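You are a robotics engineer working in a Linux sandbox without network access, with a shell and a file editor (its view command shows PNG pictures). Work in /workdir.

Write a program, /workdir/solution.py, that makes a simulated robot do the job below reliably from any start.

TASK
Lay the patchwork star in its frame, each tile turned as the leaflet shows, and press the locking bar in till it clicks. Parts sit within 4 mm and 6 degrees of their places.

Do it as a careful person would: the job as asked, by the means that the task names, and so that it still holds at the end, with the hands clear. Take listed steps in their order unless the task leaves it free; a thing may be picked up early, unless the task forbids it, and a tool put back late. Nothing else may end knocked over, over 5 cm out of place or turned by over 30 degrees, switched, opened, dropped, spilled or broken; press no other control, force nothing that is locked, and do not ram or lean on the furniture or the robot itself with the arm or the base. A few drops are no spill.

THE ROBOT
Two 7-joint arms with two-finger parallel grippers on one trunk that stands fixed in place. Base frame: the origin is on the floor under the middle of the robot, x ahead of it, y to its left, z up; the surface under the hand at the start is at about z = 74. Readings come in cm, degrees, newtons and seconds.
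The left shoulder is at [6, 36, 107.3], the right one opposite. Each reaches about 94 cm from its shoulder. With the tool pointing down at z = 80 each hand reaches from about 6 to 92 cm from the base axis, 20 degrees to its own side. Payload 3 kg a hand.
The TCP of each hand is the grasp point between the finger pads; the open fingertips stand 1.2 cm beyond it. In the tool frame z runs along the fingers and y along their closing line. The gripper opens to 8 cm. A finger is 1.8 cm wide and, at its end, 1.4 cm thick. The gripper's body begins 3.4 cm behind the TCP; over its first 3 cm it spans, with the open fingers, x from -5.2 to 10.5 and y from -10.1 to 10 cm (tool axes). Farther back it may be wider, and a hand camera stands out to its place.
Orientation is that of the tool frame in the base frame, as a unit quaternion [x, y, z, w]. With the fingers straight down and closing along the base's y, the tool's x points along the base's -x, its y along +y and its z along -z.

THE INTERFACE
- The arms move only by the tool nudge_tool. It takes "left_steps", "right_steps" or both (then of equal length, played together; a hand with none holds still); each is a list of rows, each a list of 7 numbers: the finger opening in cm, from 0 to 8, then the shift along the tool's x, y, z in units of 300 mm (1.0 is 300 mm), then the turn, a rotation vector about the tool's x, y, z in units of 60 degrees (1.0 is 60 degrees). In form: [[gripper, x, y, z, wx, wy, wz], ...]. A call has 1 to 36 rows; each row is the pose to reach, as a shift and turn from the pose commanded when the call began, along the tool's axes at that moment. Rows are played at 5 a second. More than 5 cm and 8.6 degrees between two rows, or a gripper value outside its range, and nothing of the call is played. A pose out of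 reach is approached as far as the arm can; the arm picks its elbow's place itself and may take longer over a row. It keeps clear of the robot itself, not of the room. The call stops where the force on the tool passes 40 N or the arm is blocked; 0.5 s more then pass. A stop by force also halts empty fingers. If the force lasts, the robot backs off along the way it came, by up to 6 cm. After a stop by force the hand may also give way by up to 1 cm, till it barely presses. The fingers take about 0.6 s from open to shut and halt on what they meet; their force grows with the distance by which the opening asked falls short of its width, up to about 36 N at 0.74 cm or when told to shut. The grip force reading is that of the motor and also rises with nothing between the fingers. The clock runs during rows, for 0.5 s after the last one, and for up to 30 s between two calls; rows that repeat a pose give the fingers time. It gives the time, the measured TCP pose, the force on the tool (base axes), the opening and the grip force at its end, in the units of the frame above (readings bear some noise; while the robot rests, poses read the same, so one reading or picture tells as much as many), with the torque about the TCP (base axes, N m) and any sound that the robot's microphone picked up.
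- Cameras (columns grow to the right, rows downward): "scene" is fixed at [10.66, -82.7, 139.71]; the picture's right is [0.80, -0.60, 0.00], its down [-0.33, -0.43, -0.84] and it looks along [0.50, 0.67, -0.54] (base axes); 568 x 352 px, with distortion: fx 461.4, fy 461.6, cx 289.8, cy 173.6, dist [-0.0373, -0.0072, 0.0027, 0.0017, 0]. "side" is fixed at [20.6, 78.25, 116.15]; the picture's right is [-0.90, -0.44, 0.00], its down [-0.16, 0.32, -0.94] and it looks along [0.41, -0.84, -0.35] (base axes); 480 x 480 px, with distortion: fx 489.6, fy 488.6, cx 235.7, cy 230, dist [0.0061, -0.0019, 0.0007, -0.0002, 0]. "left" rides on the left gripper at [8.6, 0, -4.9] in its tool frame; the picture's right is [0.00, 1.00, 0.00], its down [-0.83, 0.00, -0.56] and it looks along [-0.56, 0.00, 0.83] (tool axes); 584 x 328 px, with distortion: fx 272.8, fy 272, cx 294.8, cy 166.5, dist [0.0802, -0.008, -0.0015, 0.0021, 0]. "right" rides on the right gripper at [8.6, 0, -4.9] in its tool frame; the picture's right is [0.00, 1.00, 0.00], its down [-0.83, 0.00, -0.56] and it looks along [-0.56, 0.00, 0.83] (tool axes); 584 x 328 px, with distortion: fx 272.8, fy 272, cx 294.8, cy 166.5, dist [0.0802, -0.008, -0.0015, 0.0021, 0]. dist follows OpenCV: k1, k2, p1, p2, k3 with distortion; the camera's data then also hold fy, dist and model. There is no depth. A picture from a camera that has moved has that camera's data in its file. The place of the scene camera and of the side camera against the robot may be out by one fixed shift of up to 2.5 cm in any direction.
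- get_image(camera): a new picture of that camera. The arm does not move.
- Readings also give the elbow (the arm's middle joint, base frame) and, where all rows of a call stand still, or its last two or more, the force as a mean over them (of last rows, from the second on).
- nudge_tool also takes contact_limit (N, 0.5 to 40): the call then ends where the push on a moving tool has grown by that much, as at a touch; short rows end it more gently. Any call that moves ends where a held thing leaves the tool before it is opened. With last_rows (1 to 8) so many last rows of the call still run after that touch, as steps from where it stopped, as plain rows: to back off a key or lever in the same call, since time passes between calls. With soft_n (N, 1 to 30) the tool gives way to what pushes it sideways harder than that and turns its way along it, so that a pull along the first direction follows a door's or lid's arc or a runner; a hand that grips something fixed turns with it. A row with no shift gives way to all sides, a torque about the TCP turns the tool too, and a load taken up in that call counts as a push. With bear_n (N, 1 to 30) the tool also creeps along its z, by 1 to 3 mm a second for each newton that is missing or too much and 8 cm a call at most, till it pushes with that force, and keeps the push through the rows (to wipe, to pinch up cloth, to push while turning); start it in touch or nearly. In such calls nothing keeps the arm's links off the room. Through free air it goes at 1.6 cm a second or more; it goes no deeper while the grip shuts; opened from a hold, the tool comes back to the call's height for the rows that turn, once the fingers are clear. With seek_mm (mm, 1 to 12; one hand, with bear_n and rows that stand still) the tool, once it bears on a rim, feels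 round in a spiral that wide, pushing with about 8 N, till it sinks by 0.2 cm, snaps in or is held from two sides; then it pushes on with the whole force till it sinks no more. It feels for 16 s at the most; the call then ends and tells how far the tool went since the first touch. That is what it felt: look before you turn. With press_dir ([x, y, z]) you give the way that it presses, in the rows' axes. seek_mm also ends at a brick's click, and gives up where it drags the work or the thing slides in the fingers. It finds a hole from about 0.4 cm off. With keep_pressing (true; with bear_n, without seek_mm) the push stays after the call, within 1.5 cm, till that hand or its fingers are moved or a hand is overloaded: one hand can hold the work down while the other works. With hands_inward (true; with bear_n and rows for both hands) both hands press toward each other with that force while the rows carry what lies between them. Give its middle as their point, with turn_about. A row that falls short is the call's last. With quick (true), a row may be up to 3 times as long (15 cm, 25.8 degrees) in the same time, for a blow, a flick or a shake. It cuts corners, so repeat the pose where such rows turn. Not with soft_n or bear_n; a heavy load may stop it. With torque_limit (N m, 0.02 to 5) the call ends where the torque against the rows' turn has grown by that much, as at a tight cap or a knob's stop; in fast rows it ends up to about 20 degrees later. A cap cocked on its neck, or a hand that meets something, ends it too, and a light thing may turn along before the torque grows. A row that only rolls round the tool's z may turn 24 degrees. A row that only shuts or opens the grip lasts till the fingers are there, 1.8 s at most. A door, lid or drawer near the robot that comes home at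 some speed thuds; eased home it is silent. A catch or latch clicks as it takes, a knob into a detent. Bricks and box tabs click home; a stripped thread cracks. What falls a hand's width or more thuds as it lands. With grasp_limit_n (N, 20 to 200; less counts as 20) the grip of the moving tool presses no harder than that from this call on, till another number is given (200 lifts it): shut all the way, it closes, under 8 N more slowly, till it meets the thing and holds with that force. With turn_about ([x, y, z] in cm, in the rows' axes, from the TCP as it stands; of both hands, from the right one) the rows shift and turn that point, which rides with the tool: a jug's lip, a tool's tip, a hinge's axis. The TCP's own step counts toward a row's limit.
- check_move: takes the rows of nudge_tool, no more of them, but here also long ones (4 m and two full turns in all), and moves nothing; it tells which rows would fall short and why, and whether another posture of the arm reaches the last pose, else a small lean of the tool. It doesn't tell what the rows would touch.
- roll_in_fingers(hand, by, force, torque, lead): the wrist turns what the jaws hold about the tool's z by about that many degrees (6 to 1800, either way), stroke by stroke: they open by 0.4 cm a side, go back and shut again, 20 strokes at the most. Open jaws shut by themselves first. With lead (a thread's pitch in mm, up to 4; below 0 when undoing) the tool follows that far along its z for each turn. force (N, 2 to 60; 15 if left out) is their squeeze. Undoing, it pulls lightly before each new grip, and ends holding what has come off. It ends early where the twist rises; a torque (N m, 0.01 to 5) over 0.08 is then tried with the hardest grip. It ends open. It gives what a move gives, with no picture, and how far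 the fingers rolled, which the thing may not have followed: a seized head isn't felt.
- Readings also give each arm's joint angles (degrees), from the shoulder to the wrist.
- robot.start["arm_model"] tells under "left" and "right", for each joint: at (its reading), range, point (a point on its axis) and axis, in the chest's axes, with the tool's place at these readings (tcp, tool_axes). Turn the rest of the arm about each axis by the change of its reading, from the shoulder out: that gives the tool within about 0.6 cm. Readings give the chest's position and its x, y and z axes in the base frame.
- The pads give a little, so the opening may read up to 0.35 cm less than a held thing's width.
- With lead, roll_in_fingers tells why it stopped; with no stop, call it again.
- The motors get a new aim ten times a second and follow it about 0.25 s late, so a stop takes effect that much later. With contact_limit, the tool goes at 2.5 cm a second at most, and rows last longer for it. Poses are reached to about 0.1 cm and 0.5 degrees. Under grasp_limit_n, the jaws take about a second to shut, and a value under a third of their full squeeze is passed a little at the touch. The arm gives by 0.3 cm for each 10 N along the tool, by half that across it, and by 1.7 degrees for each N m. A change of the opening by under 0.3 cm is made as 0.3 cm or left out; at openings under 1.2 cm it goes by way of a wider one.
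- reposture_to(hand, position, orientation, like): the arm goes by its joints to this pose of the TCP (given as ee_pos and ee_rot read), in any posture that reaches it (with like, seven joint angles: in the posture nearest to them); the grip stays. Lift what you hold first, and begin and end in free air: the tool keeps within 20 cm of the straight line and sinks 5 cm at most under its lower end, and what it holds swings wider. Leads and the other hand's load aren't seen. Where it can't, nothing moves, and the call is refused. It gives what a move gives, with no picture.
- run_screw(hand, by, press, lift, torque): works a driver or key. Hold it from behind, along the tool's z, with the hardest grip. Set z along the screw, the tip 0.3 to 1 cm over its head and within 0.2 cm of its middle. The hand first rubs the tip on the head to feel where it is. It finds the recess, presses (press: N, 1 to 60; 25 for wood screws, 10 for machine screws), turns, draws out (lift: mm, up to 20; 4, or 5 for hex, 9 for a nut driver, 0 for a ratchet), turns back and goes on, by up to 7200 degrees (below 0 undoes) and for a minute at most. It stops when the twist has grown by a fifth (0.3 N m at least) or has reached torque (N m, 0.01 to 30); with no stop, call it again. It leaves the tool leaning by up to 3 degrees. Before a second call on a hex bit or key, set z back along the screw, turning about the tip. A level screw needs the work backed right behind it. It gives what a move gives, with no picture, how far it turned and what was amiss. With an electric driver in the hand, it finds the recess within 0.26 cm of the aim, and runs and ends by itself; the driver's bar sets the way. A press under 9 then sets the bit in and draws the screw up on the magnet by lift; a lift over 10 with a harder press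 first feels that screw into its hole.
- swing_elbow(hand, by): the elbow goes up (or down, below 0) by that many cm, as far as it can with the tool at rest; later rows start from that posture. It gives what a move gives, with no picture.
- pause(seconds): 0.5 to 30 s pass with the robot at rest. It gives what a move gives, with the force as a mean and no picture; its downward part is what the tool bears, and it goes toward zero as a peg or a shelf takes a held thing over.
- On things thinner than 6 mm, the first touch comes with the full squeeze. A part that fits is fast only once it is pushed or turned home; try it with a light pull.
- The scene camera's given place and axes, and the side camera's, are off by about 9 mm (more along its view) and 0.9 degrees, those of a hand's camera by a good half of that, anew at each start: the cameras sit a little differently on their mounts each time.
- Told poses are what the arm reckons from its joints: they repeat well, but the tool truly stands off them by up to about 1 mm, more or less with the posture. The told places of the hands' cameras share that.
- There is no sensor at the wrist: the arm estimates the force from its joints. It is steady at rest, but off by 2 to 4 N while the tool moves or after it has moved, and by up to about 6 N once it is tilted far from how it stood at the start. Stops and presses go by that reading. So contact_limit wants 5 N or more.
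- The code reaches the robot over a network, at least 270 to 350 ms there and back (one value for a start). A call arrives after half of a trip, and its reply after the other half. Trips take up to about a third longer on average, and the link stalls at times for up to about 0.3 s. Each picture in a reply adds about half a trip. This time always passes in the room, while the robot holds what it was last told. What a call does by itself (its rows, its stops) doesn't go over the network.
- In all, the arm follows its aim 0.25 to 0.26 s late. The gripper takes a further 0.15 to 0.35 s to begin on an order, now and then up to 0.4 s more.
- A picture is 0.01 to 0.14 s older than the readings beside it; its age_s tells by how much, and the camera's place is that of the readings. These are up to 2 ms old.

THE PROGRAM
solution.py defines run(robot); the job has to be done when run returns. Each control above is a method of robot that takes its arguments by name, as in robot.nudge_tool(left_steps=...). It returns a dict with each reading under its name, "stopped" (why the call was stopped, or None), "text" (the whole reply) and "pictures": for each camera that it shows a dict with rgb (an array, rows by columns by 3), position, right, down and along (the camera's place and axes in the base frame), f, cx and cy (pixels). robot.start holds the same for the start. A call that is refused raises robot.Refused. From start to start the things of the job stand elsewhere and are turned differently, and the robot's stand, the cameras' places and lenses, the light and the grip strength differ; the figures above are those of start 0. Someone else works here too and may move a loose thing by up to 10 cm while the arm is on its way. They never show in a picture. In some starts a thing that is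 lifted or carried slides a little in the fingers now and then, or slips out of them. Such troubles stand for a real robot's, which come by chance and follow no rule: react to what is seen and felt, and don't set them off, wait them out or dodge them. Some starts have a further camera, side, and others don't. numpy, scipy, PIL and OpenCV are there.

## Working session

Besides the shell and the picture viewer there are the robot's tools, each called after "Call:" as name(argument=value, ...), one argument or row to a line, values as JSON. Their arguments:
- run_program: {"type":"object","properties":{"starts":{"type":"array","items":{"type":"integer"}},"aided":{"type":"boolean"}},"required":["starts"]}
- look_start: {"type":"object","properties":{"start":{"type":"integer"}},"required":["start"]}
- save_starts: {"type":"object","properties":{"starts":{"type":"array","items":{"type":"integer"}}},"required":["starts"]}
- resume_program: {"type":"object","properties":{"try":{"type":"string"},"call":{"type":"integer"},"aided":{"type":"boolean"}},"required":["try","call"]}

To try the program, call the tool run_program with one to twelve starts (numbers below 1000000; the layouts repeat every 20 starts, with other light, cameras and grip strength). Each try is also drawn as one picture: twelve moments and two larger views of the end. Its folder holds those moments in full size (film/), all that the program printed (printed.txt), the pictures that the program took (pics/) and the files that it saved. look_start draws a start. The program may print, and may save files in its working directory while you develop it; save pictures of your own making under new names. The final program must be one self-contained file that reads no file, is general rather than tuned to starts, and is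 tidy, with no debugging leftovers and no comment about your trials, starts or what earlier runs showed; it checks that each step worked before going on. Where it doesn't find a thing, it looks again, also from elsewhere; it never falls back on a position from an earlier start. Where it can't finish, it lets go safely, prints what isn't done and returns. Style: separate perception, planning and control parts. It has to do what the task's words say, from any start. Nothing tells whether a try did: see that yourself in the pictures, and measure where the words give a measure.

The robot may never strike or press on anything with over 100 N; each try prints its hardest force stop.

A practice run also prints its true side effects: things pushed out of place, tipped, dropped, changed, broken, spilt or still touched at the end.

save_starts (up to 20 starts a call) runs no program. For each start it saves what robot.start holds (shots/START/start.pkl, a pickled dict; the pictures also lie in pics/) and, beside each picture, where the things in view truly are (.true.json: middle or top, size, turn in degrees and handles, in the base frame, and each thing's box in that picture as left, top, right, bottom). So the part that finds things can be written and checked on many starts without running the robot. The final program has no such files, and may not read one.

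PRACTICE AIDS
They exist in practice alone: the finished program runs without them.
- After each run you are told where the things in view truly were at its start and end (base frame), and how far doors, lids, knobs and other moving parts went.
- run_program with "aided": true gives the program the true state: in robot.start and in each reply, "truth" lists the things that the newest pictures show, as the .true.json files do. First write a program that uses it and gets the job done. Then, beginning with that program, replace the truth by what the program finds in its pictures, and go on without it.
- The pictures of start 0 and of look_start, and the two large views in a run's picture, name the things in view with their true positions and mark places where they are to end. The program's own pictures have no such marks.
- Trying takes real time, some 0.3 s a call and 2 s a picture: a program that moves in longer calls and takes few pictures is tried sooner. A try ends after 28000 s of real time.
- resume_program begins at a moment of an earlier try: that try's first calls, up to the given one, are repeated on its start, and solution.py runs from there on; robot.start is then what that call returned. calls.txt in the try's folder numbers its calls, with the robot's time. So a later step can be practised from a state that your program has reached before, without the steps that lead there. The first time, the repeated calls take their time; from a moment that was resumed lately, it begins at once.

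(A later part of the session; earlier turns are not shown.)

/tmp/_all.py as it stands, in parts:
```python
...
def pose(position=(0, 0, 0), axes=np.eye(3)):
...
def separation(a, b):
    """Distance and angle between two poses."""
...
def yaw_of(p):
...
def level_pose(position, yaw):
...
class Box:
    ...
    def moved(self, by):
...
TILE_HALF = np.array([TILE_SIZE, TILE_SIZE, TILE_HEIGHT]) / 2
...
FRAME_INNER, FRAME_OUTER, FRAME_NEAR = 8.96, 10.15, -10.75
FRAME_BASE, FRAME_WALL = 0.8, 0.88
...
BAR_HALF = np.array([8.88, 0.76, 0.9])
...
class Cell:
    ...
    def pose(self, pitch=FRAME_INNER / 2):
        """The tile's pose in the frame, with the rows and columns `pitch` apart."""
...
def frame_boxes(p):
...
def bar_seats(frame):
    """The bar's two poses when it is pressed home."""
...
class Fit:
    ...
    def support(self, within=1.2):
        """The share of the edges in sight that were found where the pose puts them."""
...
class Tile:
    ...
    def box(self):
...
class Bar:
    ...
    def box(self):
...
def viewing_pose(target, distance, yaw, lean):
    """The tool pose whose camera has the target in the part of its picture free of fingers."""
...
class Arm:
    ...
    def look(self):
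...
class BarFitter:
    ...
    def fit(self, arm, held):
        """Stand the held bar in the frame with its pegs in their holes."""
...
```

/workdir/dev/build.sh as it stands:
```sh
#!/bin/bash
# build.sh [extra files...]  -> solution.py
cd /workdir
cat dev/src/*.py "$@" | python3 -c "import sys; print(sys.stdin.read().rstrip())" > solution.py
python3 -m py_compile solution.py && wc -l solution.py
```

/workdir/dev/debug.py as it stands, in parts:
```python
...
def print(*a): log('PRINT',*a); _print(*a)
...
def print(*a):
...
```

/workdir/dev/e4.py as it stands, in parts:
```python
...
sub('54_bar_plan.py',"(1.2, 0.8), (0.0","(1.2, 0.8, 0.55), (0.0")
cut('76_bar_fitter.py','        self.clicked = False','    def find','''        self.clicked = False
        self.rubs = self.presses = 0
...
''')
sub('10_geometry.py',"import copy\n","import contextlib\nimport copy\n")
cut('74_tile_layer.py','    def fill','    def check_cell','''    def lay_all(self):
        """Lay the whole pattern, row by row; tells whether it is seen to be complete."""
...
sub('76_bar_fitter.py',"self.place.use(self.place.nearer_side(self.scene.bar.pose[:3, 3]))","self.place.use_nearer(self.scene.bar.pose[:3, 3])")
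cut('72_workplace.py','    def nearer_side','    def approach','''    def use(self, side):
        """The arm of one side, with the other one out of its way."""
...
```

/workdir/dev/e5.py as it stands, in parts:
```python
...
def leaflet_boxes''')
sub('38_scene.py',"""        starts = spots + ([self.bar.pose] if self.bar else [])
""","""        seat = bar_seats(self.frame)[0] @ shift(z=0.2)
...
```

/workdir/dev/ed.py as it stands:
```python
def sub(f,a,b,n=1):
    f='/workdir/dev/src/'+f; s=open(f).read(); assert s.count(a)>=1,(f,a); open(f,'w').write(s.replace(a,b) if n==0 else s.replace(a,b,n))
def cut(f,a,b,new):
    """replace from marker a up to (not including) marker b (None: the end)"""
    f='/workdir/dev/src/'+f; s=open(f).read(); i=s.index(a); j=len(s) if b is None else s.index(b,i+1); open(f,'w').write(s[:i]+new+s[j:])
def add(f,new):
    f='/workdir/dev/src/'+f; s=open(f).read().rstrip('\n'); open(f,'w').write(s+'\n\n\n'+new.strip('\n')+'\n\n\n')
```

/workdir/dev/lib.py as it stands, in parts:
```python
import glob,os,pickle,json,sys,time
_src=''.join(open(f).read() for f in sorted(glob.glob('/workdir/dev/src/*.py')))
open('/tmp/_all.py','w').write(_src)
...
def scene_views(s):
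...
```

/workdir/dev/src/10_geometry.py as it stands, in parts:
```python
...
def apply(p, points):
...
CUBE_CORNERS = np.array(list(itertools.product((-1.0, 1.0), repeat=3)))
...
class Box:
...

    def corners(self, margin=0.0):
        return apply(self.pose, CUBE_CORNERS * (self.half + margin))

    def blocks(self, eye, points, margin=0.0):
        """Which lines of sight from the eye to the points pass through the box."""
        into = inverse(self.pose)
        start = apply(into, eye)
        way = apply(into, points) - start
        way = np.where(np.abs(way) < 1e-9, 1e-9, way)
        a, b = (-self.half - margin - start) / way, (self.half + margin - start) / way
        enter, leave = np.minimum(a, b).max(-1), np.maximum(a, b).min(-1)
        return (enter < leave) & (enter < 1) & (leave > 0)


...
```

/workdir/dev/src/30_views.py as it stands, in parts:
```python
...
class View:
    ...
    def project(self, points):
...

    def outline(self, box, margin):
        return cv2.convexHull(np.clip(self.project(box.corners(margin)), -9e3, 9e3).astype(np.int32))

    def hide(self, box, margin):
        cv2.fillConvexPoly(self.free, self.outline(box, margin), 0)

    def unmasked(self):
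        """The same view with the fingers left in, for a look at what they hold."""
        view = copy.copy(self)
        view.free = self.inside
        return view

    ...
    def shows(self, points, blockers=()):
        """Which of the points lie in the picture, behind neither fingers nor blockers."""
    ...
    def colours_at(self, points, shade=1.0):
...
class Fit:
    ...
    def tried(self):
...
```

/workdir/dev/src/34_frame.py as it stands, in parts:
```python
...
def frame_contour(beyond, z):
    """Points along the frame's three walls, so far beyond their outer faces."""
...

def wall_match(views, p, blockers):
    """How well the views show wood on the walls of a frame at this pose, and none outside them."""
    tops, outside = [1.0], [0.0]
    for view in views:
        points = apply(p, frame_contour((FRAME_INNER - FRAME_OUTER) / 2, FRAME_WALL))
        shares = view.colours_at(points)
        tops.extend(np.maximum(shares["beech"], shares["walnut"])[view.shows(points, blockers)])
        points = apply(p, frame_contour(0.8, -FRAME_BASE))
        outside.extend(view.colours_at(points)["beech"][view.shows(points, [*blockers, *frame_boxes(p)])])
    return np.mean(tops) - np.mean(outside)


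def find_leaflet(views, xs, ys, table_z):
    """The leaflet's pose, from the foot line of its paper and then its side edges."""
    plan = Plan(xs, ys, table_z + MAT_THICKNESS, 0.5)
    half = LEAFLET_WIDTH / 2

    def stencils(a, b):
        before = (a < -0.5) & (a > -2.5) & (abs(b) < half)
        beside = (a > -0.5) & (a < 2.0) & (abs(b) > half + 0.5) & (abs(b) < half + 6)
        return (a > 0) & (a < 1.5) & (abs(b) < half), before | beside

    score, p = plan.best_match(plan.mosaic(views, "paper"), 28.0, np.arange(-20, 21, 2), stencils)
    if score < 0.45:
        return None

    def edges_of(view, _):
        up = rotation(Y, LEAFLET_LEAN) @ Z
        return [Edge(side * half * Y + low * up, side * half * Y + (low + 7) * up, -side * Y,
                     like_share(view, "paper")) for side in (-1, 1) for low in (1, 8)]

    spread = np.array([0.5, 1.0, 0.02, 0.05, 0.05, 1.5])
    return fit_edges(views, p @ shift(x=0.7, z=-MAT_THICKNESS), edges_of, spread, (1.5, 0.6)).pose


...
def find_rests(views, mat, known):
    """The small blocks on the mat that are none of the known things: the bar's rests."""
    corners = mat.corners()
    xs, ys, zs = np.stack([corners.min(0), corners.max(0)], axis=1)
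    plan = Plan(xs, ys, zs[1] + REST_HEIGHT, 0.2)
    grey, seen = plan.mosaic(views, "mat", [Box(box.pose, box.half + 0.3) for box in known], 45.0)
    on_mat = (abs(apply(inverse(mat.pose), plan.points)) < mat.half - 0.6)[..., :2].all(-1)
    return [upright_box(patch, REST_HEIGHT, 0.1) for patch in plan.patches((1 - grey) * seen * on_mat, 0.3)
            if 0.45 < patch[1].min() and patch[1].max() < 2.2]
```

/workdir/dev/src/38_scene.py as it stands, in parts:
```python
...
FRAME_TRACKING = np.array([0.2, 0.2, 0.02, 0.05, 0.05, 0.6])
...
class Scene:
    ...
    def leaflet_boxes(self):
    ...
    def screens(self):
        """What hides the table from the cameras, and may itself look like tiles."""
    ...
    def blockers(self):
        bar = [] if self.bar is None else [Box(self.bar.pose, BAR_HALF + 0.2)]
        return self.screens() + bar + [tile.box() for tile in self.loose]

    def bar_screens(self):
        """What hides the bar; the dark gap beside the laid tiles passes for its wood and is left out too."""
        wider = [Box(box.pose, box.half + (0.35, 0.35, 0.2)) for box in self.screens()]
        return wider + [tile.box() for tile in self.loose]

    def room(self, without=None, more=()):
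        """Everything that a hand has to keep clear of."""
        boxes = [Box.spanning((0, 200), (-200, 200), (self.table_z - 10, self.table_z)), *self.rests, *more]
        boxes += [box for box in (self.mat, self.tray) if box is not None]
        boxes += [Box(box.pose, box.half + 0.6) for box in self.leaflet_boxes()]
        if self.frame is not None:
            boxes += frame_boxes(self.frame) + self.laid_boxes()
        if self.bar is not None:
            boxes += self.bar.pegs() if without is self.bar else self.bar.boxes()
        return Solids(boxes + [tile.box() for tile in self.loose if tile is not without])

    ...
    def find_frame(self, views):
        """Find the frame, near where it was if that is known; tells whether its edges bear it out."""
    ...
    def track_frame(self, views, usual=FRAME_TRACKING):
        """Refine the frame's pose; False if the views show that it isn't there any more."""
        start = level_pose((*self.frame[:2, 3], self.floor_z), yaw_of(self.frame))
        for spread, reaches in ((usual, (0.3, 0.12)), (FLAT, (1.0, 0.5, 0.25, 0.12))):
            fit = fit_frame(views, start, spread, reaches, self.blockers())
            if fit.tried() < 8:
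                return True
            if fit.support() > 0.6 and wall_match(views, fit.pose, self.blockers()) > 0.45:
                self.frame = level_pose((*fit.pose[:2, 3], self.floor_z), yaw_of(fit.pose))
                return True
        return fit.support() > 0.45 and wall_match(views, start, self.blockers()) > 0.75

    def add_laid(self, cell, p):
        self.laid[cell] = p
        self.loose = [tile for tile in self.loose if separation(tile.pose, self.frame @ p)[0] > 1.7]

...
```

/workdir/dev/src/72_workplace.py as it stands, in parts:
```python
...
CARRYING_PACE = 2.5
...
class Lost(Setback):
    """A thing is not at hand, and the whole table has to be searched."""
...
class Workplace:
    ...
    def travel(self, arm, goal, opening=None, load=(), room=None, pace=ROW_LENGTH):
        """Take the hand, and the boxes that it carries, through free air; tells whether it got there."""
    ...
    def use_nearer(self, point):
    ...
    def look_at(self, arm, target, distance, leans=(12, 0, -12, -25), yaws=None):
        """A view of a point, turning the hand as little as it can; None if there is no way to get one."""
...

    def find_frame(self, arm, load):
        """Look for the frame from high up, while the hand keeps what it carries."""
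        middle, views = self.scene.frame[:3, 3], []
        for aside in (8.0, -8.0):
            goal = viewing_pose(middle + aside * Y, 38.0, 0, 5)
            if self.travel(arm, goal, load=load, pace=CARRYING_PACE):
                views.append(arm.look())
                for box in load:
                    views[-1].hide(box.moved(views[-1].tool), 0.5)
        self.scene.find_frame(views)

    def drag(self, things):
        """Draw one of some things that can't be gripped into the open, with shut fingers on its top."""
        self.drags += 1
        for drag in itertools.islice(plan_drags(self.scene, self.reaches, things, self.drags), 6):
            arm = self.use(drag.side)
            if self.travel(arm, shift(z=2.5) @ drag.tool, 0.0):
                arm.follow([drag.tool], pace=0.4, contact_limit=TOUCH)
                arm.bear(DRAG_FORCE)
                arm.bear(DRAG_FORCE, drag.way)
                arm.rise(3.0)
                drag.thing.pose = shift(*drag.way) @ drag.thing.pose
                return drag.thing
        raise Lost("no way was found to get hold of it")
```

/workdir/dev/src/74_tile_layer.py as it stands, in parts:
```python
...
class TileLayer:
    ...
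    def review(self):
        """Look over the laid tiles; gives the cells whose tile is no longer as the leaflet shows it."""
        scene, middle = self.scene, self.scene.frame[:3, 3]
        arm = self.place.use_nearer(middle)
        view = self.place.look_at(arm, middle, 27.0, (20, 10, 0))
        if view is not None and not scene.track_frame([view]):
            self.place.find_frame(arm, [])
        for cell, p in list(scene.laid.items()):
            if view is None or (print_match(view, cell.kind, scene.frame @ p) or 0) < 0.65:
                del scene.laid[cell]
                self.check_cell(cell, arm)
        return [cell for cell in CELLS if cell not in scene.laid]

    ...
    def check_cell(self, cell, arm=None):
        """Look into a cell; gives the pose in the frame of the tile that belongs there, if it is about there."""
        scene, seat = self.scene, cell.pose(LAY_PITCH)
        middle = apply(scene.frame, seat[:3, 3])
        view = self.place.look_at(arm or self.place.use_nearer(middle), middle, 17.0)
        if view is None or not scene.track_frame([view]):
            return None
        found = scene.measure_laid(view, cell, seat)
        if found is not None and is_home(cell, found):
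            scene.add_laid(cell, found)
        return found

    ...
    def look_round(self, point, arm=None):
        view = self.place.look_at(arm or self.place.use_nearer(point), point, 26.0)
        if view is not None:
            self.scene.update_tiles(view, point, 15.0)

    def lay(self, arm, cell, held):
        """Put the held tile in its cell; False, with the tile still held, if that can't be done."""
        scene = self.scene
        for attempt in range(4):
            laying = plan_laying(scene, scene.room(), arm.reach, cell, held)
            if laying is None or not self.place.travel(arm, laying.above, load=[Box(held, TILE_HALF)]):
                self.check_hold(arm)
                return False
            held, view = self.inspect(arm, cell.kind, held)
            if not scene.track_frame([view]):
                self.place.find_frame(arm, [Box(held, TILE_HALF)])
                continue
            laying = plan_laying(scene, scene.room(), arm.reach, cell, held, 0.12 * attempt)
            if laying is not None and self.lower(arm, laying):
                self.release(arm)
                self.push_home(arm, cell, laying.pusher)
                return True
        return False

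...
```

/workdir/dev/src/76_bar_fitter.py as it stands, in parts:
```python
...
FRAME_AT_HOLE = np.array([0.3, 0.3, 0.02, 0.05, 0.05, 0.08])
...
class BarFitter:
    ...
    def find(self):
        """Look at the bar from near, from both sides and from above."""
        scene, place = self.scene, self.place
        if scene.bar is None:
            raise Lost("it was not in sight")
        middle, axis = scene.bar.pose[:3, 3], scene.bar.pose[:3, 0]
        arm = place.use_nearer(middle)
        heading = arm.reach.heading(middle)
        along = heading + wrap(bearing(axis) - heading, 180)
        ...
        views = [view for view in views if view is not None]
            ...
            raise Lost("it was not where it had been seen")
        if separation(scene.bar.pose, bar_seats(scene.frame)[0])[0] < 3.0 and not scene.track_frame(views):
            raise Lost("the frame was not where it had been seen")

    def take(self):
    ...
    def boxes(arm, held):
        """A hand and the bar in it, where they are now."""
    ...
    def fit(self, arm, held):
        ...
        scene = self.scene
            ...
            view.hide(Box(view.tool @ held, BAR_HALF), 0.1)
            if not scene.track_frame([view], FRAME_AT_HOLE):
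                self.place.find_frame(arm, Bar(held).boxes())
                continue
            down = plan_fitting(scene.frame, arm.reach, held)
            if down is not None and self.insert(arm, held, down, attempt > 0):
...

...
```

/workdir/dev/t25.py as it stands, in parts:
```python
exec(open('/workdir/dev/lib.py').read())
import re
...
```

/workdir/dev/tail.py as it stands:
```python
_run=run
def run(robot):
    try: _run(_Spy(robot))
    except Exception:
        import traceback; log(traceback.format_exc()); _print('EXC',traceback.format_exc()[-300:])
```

View /workdir/view/sheet.png

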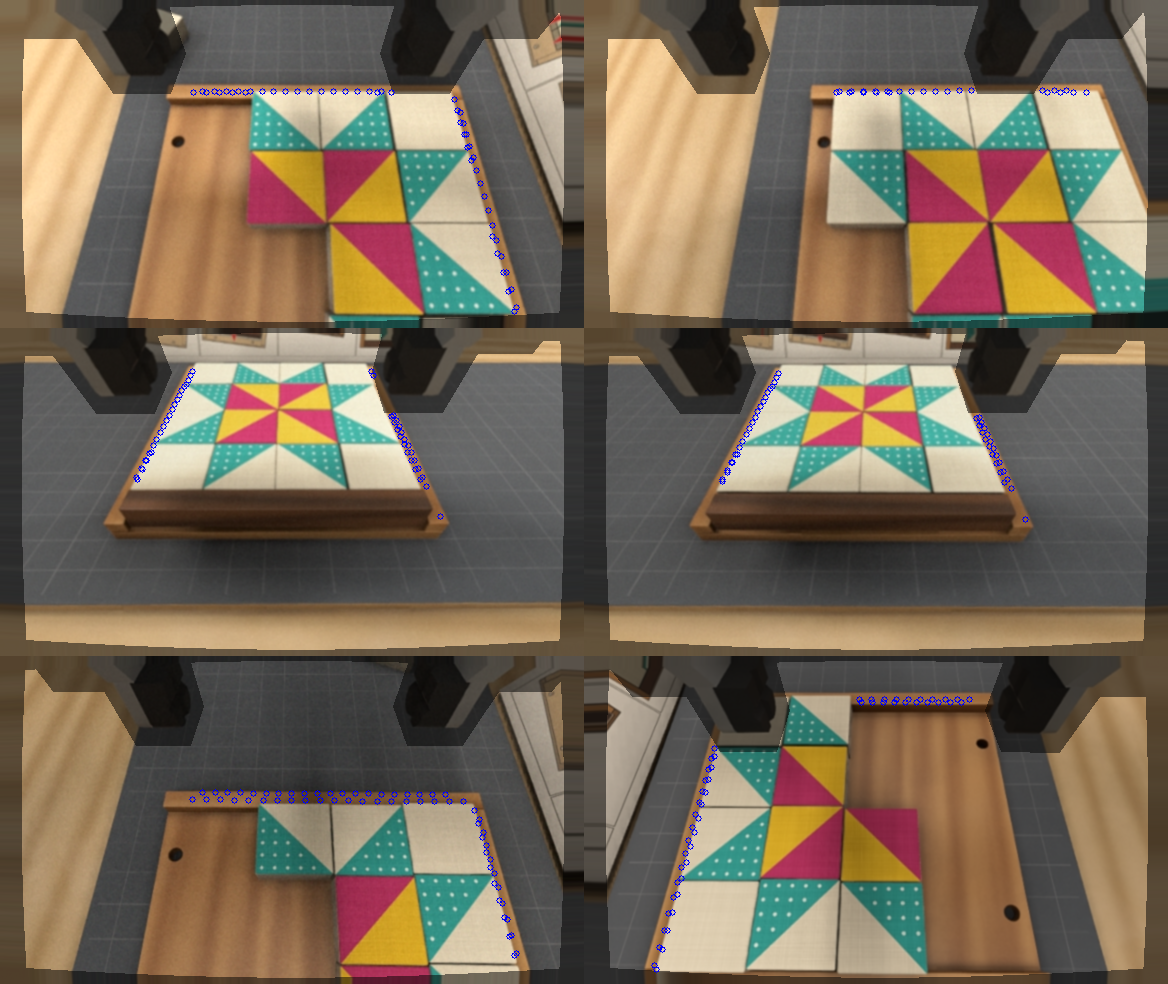

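```bash
cd /workdir; cat > /tmp/e.py <<'EOF'
exec(open('/workdir/dev/ed.py').read())
sub('10_geometry.py','''    def corners(self, margin=0.0):
        return apply(self.pose, CUBE_CORNERS * (self.half + margin))

    def blocks(self, eye, points, margin=0.0):''','''    def grown(self, margin):
        return Box(self.pose, self.half + margin)

    def corners(self):
        return apply(self.pose, CUBE_CORNERS * self.half)

    def blocks(self, eye, points):''')
sub('10_geometry.py','(-self.half - margin - start) / way, (self.half + margin - start) / way','(-self.half - start) / way, (self.half - start) / way')
cut('30_views.py','    def outline(self, box, margin):','    def unmasked','''    def hide(self, box, margin):
        corners = np.clip(self.project(box.grown(margin).corners()), -9e3, 9e3)
        cv2.fillConvexPoly(self.free, cv2.convexHull(corners.astype(np.int32)), 0)

''')
cut('34_frame.py','    tops, outside = [1.0], [0.0]','def find_leaflet','''    walls = apply(p, frame_contour((FRAME_INNER - FRAME_OUTER) / 2, FRAME_WALL))
    outside = apply(p, frame_contour(1.0, -FRAME_BASE))
    blockers = [box.grown(0.3) for box in blockers]
    frame = [box.grown(0.4) for box in frame_boxes(p)]
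    found, stray = [1.0], [0.0]
    for view in views:
        shares = view.colours_at(walls)
        found.extend(np.maximum(shares["beech"], shares["walnut"])[view.shows(walls, blockers)])
        stray.extend(view.colours_at(outside)["beech"][view.shows(outside, blockers + frame)])
    return np.mean(found) - np.mean(stray)


''')
sub('34_frame.py','[Box(box.pose, box.half + 0.3) for box in known]','[box.grown(0.3) for box in known]')
sub('38_scene.py','[Box(box.pose, box.half + (0.35, 0.35, 0.2)) for box in self.screens()]','[box.grown((0.35, 0.35, 0.2)) for box in self.screens()]')
sub('38_scene.py','[Box(box.pose, box.half + 0.6) for box in self.leaflet_boxes()]','[box.grown(0.6) for box in self.leaflet_boxes()]')
sub('38_scene.py','[Box(self.bar.pose, BAR_HALF + 0.2)]','[self.bar.box().grown(0.2)]')
sub('38_scene.py','''            if fit.tried() < 8:
                return True
''','''            if fit.tried() < 8:
                return wall_match(views, start, self.blockers()) > 0.3
''')
EOF
python3 /tmp/e.py; grep -n "outline(\|corners([^)]" dev/src/*; python3 dev/t25.py
```

```text
dev/src/10_geometry.py:112:    def corners(self):
21 1.00 16 0.94 | 24 1.00 9 1.00 | 25 1.00 32 0.94 | 28 1.00 11 1.00 | 29 1.00 25 0.92 | 32 1.00 12 1.00 | 33 1.00 29 0.97 | 34 1.00 29 0.97 | 37 1.00 7 1.00 | 38 1.00 22 1.00 | 41 1.00 10 1.00 | 42 1.00 26 1.00 | 45 1.00 13 1.00 | 46 1.00 15 1.00 | 49 1.00 19 1.00 | 50 1.00 26 1.00 | 53 1.00 4 1.00 | 54 1.00 20 1.00 | 57 1.00 13 1.00 | 58 1.00 18 1.00 | 66 1.00 5 1.00 | 67 1.00 19 1.00 | 70 1.00 19 1.00 | 71 1.00 27 1.00 | 74 1.00 2 1.00 | 75 1.00 16 1.00 | 78 1.00 16 1.00 | 79 1.00 15 1.00 | 82 1.00 2 1.00 | 83 1.00 16 1.00 | 86 1.00 12 1.00 | 87 1.00 31 0.94 | 90 1.00 0 0.00 | 93 1.00 43 0.86 | 94 1.00 44 0.91 | 97 1.00 18 0.72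 | 100 1.00 18 0.72 | 
21 1.00 34 1.00 | 24 1.00 3 0.67 | 25 1.00 27 0.81 | 28 1.00 4 1.00 | 29 1.00 26 1.00 | 32 1.00 12 0.83 | 33 1.00 25 1.00 | 36 1.00 9 1.00 | 37 1.00 22 1.00 | 40 1.00 4 1.00 | 41 1.00 22 1.00 | 44 1.00 17 0.94 | 45 1.00 25 0.84 | 48 1.00 20 0.95 | 49 1.00 26 0.92 | 52 1.00 8 1.00 | 53 1.00 20 1.00 | 56 1.00 36 1.00 | 57 1.00 18 1.00 | 63 1.00 4 1.00 | 64 1.00 21 1.00 | 70 1.00 8 1.00 | 71 1.00 20 1.00 | 74 1.00 2 1.00 | 75 1.00 16 1.00 | 81 1.00 31 1.00 | 82 1.00 20 0.90 | 88 1.00 14 1.00 | 89 1.00 18 1.00 | 92 1.00 12 1.00 | 93 1.00 29 0.97 | 96 1.00 19 0.74 | 98 1.00 37 0.95 | 101 1.00 6 1.00 | 112 1.00 4 1.00 | 123 1.00 0 0.00 | 126 1.00 6 1.00 | 129 1.00 6 1.00 | Traceback (most recent call last):
  File "/workdir/dev/t25.py", line 23, in <module>
    sheet(ims[:6],cols=2)
    ~~~~~^^^^^^^^^^^^^^^^
  File "<string>", line 28, in sheet
    return _nx.concatenate(arrs, 0, dtype=dtype, casting=casting)
           ~~~~~~~~~~~~~~~^^^^^^^^^^^^^^^^^^^^^^^^^^^^^^^^^^^^^^^
ValueError: need at least one array to concatenate
```

```bash
cd /workdir; cat > /tmp/e.py <<'EOF'
exec(open('/workdir/dev/ed.py').read())
sub('34_frame.py','''def wall_match(views, p, blockers):
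    """How well the views show wood on the walls of a frame at this pose, and none outside them."""''','''def shows_walls(views, p, blockers):
    """Whether the views show wood on the walls of a frame at this pose, and none outside them."""''')
sub('34_frame.py','return np.mean(found) - np.mean(stray)','return np.mean(found) - np.mean(stray) > 0.65')
cut('38_scene.py','''            if fit.tried() < 8:''','    def add_laid','''            if fit.tried() < 8:
                break
            if fit.support() > 0.6 and shows_walls(views, fit.pose, self.blockers()):
                self.frame = level_pose((*fit.pose[:2, 3], self.floor_z), yaw_of(fit.pose))
                return True
        return (fit.tried() < 8 or fit.support() > 0.45) and shows_walls(views, start, self.blockers())

''')
cut('72_workplace.py','    def find_frame(self, arm, load):','    def drag(','''    def confirm_frame(self, arm, views, load=(), usual=FRAME_TRACKING):
        """Track the frame in some views; if they don't show it, look for it from high up and give False."""
        if self.scene.track_frame(views, usual):
            return True
        middle, high = self.scene.frame[:3, 3], []
        for aside in (8.0, -8.0):
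            if self.travel(arm, viewing_pose(middle + aside * Y, 38.0, 0, 5), load=load, pace=CARRYING_PACE):
                high.append(arm.look())
                for box in load:
                    high[-1].hide(box.moved(high[-1].tool), 0.5)
        self.scene.find_frame(high)
        return False

''')
sub('74_tile_layer.py','''        if view is not None and not scene.track_frame([view]):
            self.place.find_frame(arm, [])
''','''        if view is not None:
            self.place.confirm_frame(arm, [view])
''')
sub('74_tile_layer.py','''        view = self.place.look_at(arm or self.place.use_nearer(middle), middle, 17.0)
        if view is None or not scene.track_frame([view]):
            return None
''','''        arm = arm or self.place.use_nearer(middle)
        view = self.place.look_at(arm, middle, 17.0)
        if view is None:
            return None
        self.place.confirm_frame(arm, [view])
''')
sub('74_tile_layer.py','''            if not scene.track_frame([view]):
                self.place.find_frame(arm, [Box(held, TILE_HALF)])
                continue
''','''            if attempt > 0:
                scene.track_frame([view])
            elif not self.place.confirm_frame(arm, [view], [Box(held, TILE_HALF)]):
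                continue
''')
sub('76_bar_fitter.py','''            if not scene.track_frame([view], FRAME_AT_HOLE):
                self.place.find_frame(arm, Bar(held).boxes())
                continue
''','''            if attempt > 0:
                scene.track_frame([view], FRAME_AT_HOLE)
            elif not self.place.confirm_frame(arm, [view], Bar(held).boxes(), FRAME_AT_HOLE):
                continue
''')
sub('76_bar_fitter.py','''        if separation(scene.bar.pose, bar_seats(scene.frame)[0])[0] < 3.0 and not scene.track_frame(views):
            raise Lost("the frame was not where it had been seen")
''','''        if separation(scene.bar.pose, bar_seats(scene.frame)[0])[0] < 3.0:
            place.confirm_frame(arm, views)
''')
EOF
python3 /tmp/e.py; grep -n "find_frame" dev/src/*
cat > dev/t26.py <<'EOF'
exec(open('/workdir/dev/lib.py').read().replace("_src=''.join(open(f).read() for f in sorted(glob.glob('/workdir/dev/src/*.py')))","_src=''.join(open(f).read() for f in sorted(glob.glob('/workdir/dev/src/*.py'))).replace('np.mean(stray) > 0.65','np.mean(stray)')"))
for s in range(20):
    SC,V=scene_views(s); sc=Scene(); sc.table_z=SC.get('tz',74); print(s,sc.find_frame(V[:8]),end=' '); sc.track_frame(V)
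    print(np.array([shows_walls([v],sc.frame,[]) for v in V]),flush=True)
EOF
python3 dev/t26.py
```

```text
dev/src/38_scene.py:70:    def find_frame(self, views):
dev/src/38_scene.py:85:        if not self.find_frame(views):
dev/src/72_workplace.py:150:        scene.find_frame(views)
dev/src/72_workplace.py:164:        self.scene.find_frame(high)
0 True [1.   1.   1.   1.   1.   1.   1.   1.   1.   1.   1.   1.   0.96 1.   1.   1.   1.   1.  ]
1 True [1.   1.   1.   1.   1.   1.   1.   1.   1.   1.   1.   1.   1.   1.   1.   1.   0.97 1.  ]
2 True [1.   1.   1.   1.   1.   1.   1.   0.89 1.   0.98 1.   1.   1.   1.   1.   1.   1.   1.  ]
3 True [1. 1. 1. 1. 1. 1. 1. 1. 1. 1. 1. 1. 1. 1. 1. 1. 1. 1.]
4 True [1. 1. 1. 1. 1. 1. 1. 1. 1. 1. 1. 1. 1. 1. 1. 1. 1. 1.]
5 True [1. 1. 1. 1. 1. 1. 1. 1. 1. 1. 1. 1. 1. 1. 1. 1. 1. 1.]
6 True [1. 1. 1. 1. 1. 1. 1. 1. 1. 1. 1. 1. 1. 1. 1. 1. 1. 1.]
7 True [1. 1. 1. 1. 1. 1. 1. 1. 1. 1. 1. 1. 1. 1. 1. 1. 1. 1.]
8 True [1. 1. 1. 1. 1. 1. 1. 1. 1. 1. 1. 1. 1. 1. 1. 1. 1. 1.]
9 True [1. 1. 1. 1. 1. 1. 1. 1. 1. 1. 1. 1. 1. 1. 1. 1. 1. 1.]
10 True [1. 1. 1. 1. 1. 1. 1. 1. 1. 1. 1. 1. 1. 1. 1. 1. 1. 1.]
11 True [0.95 1.   1.   1.   0.97 1.   0.84 0.93 1.   1.   1.   1.   1.   1.   1.   1.   1.   1.  ]
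12 True [1. 1. 1. 1. 1. 1. 1. 1. 1. 1. 1. 1. 1. 1. 1. 1. 1. 1.]
13 True [1.   1.   1.   1.   1.   1.   1.   1.   1.   1.   1.   1.   0.93 1.   1.   1.   1.   1.  ]
14 True [1.  1.  1.  1.  1.  1.  1.  1.  1.  1.  1.  1.  1.  1.  1.  1.  0.9 1. ]
15 True [1.   1.   1.   1.   1.   1.   1.   1.   1.   1.   1.   1.   0.97 1.   1.   1.   1.   1.  ]
16 True [1.   1.   1.   1.   1.   1.   1.   1.   1.   1.   1.   1.   0.95 1.   1.   1.   1.   1.  ]
17 True [1.   1.   1.   1.   1.   1.   1.   1.   0.98 1.   1.   1.   1.   1.   1.   1.   1.   1.  ]
18 True [1. 1. 1. 1. 1. 1. 1. 1. 1. 1. 1. 1. 1. 1. 1. 1. 1. 1.]
19 True [1. 1. 1. 1. 1. 1. 1. 1. 1. 1. 1. 1. 1. 1. 1. 1. 1. 1.]
```

```bash
cd /workdir; dev/build.sh dev/debug.py dev/tail.py; python3 -m pyflakes solution.py 2>&1 | head; df -h /workdir | tail -1; du -sh runs
```

```text
2695 solution.py
python3.13: No module named pyflakes
/dev/vda        252G  3.0G   79G   4% /
1.5G	runs
```

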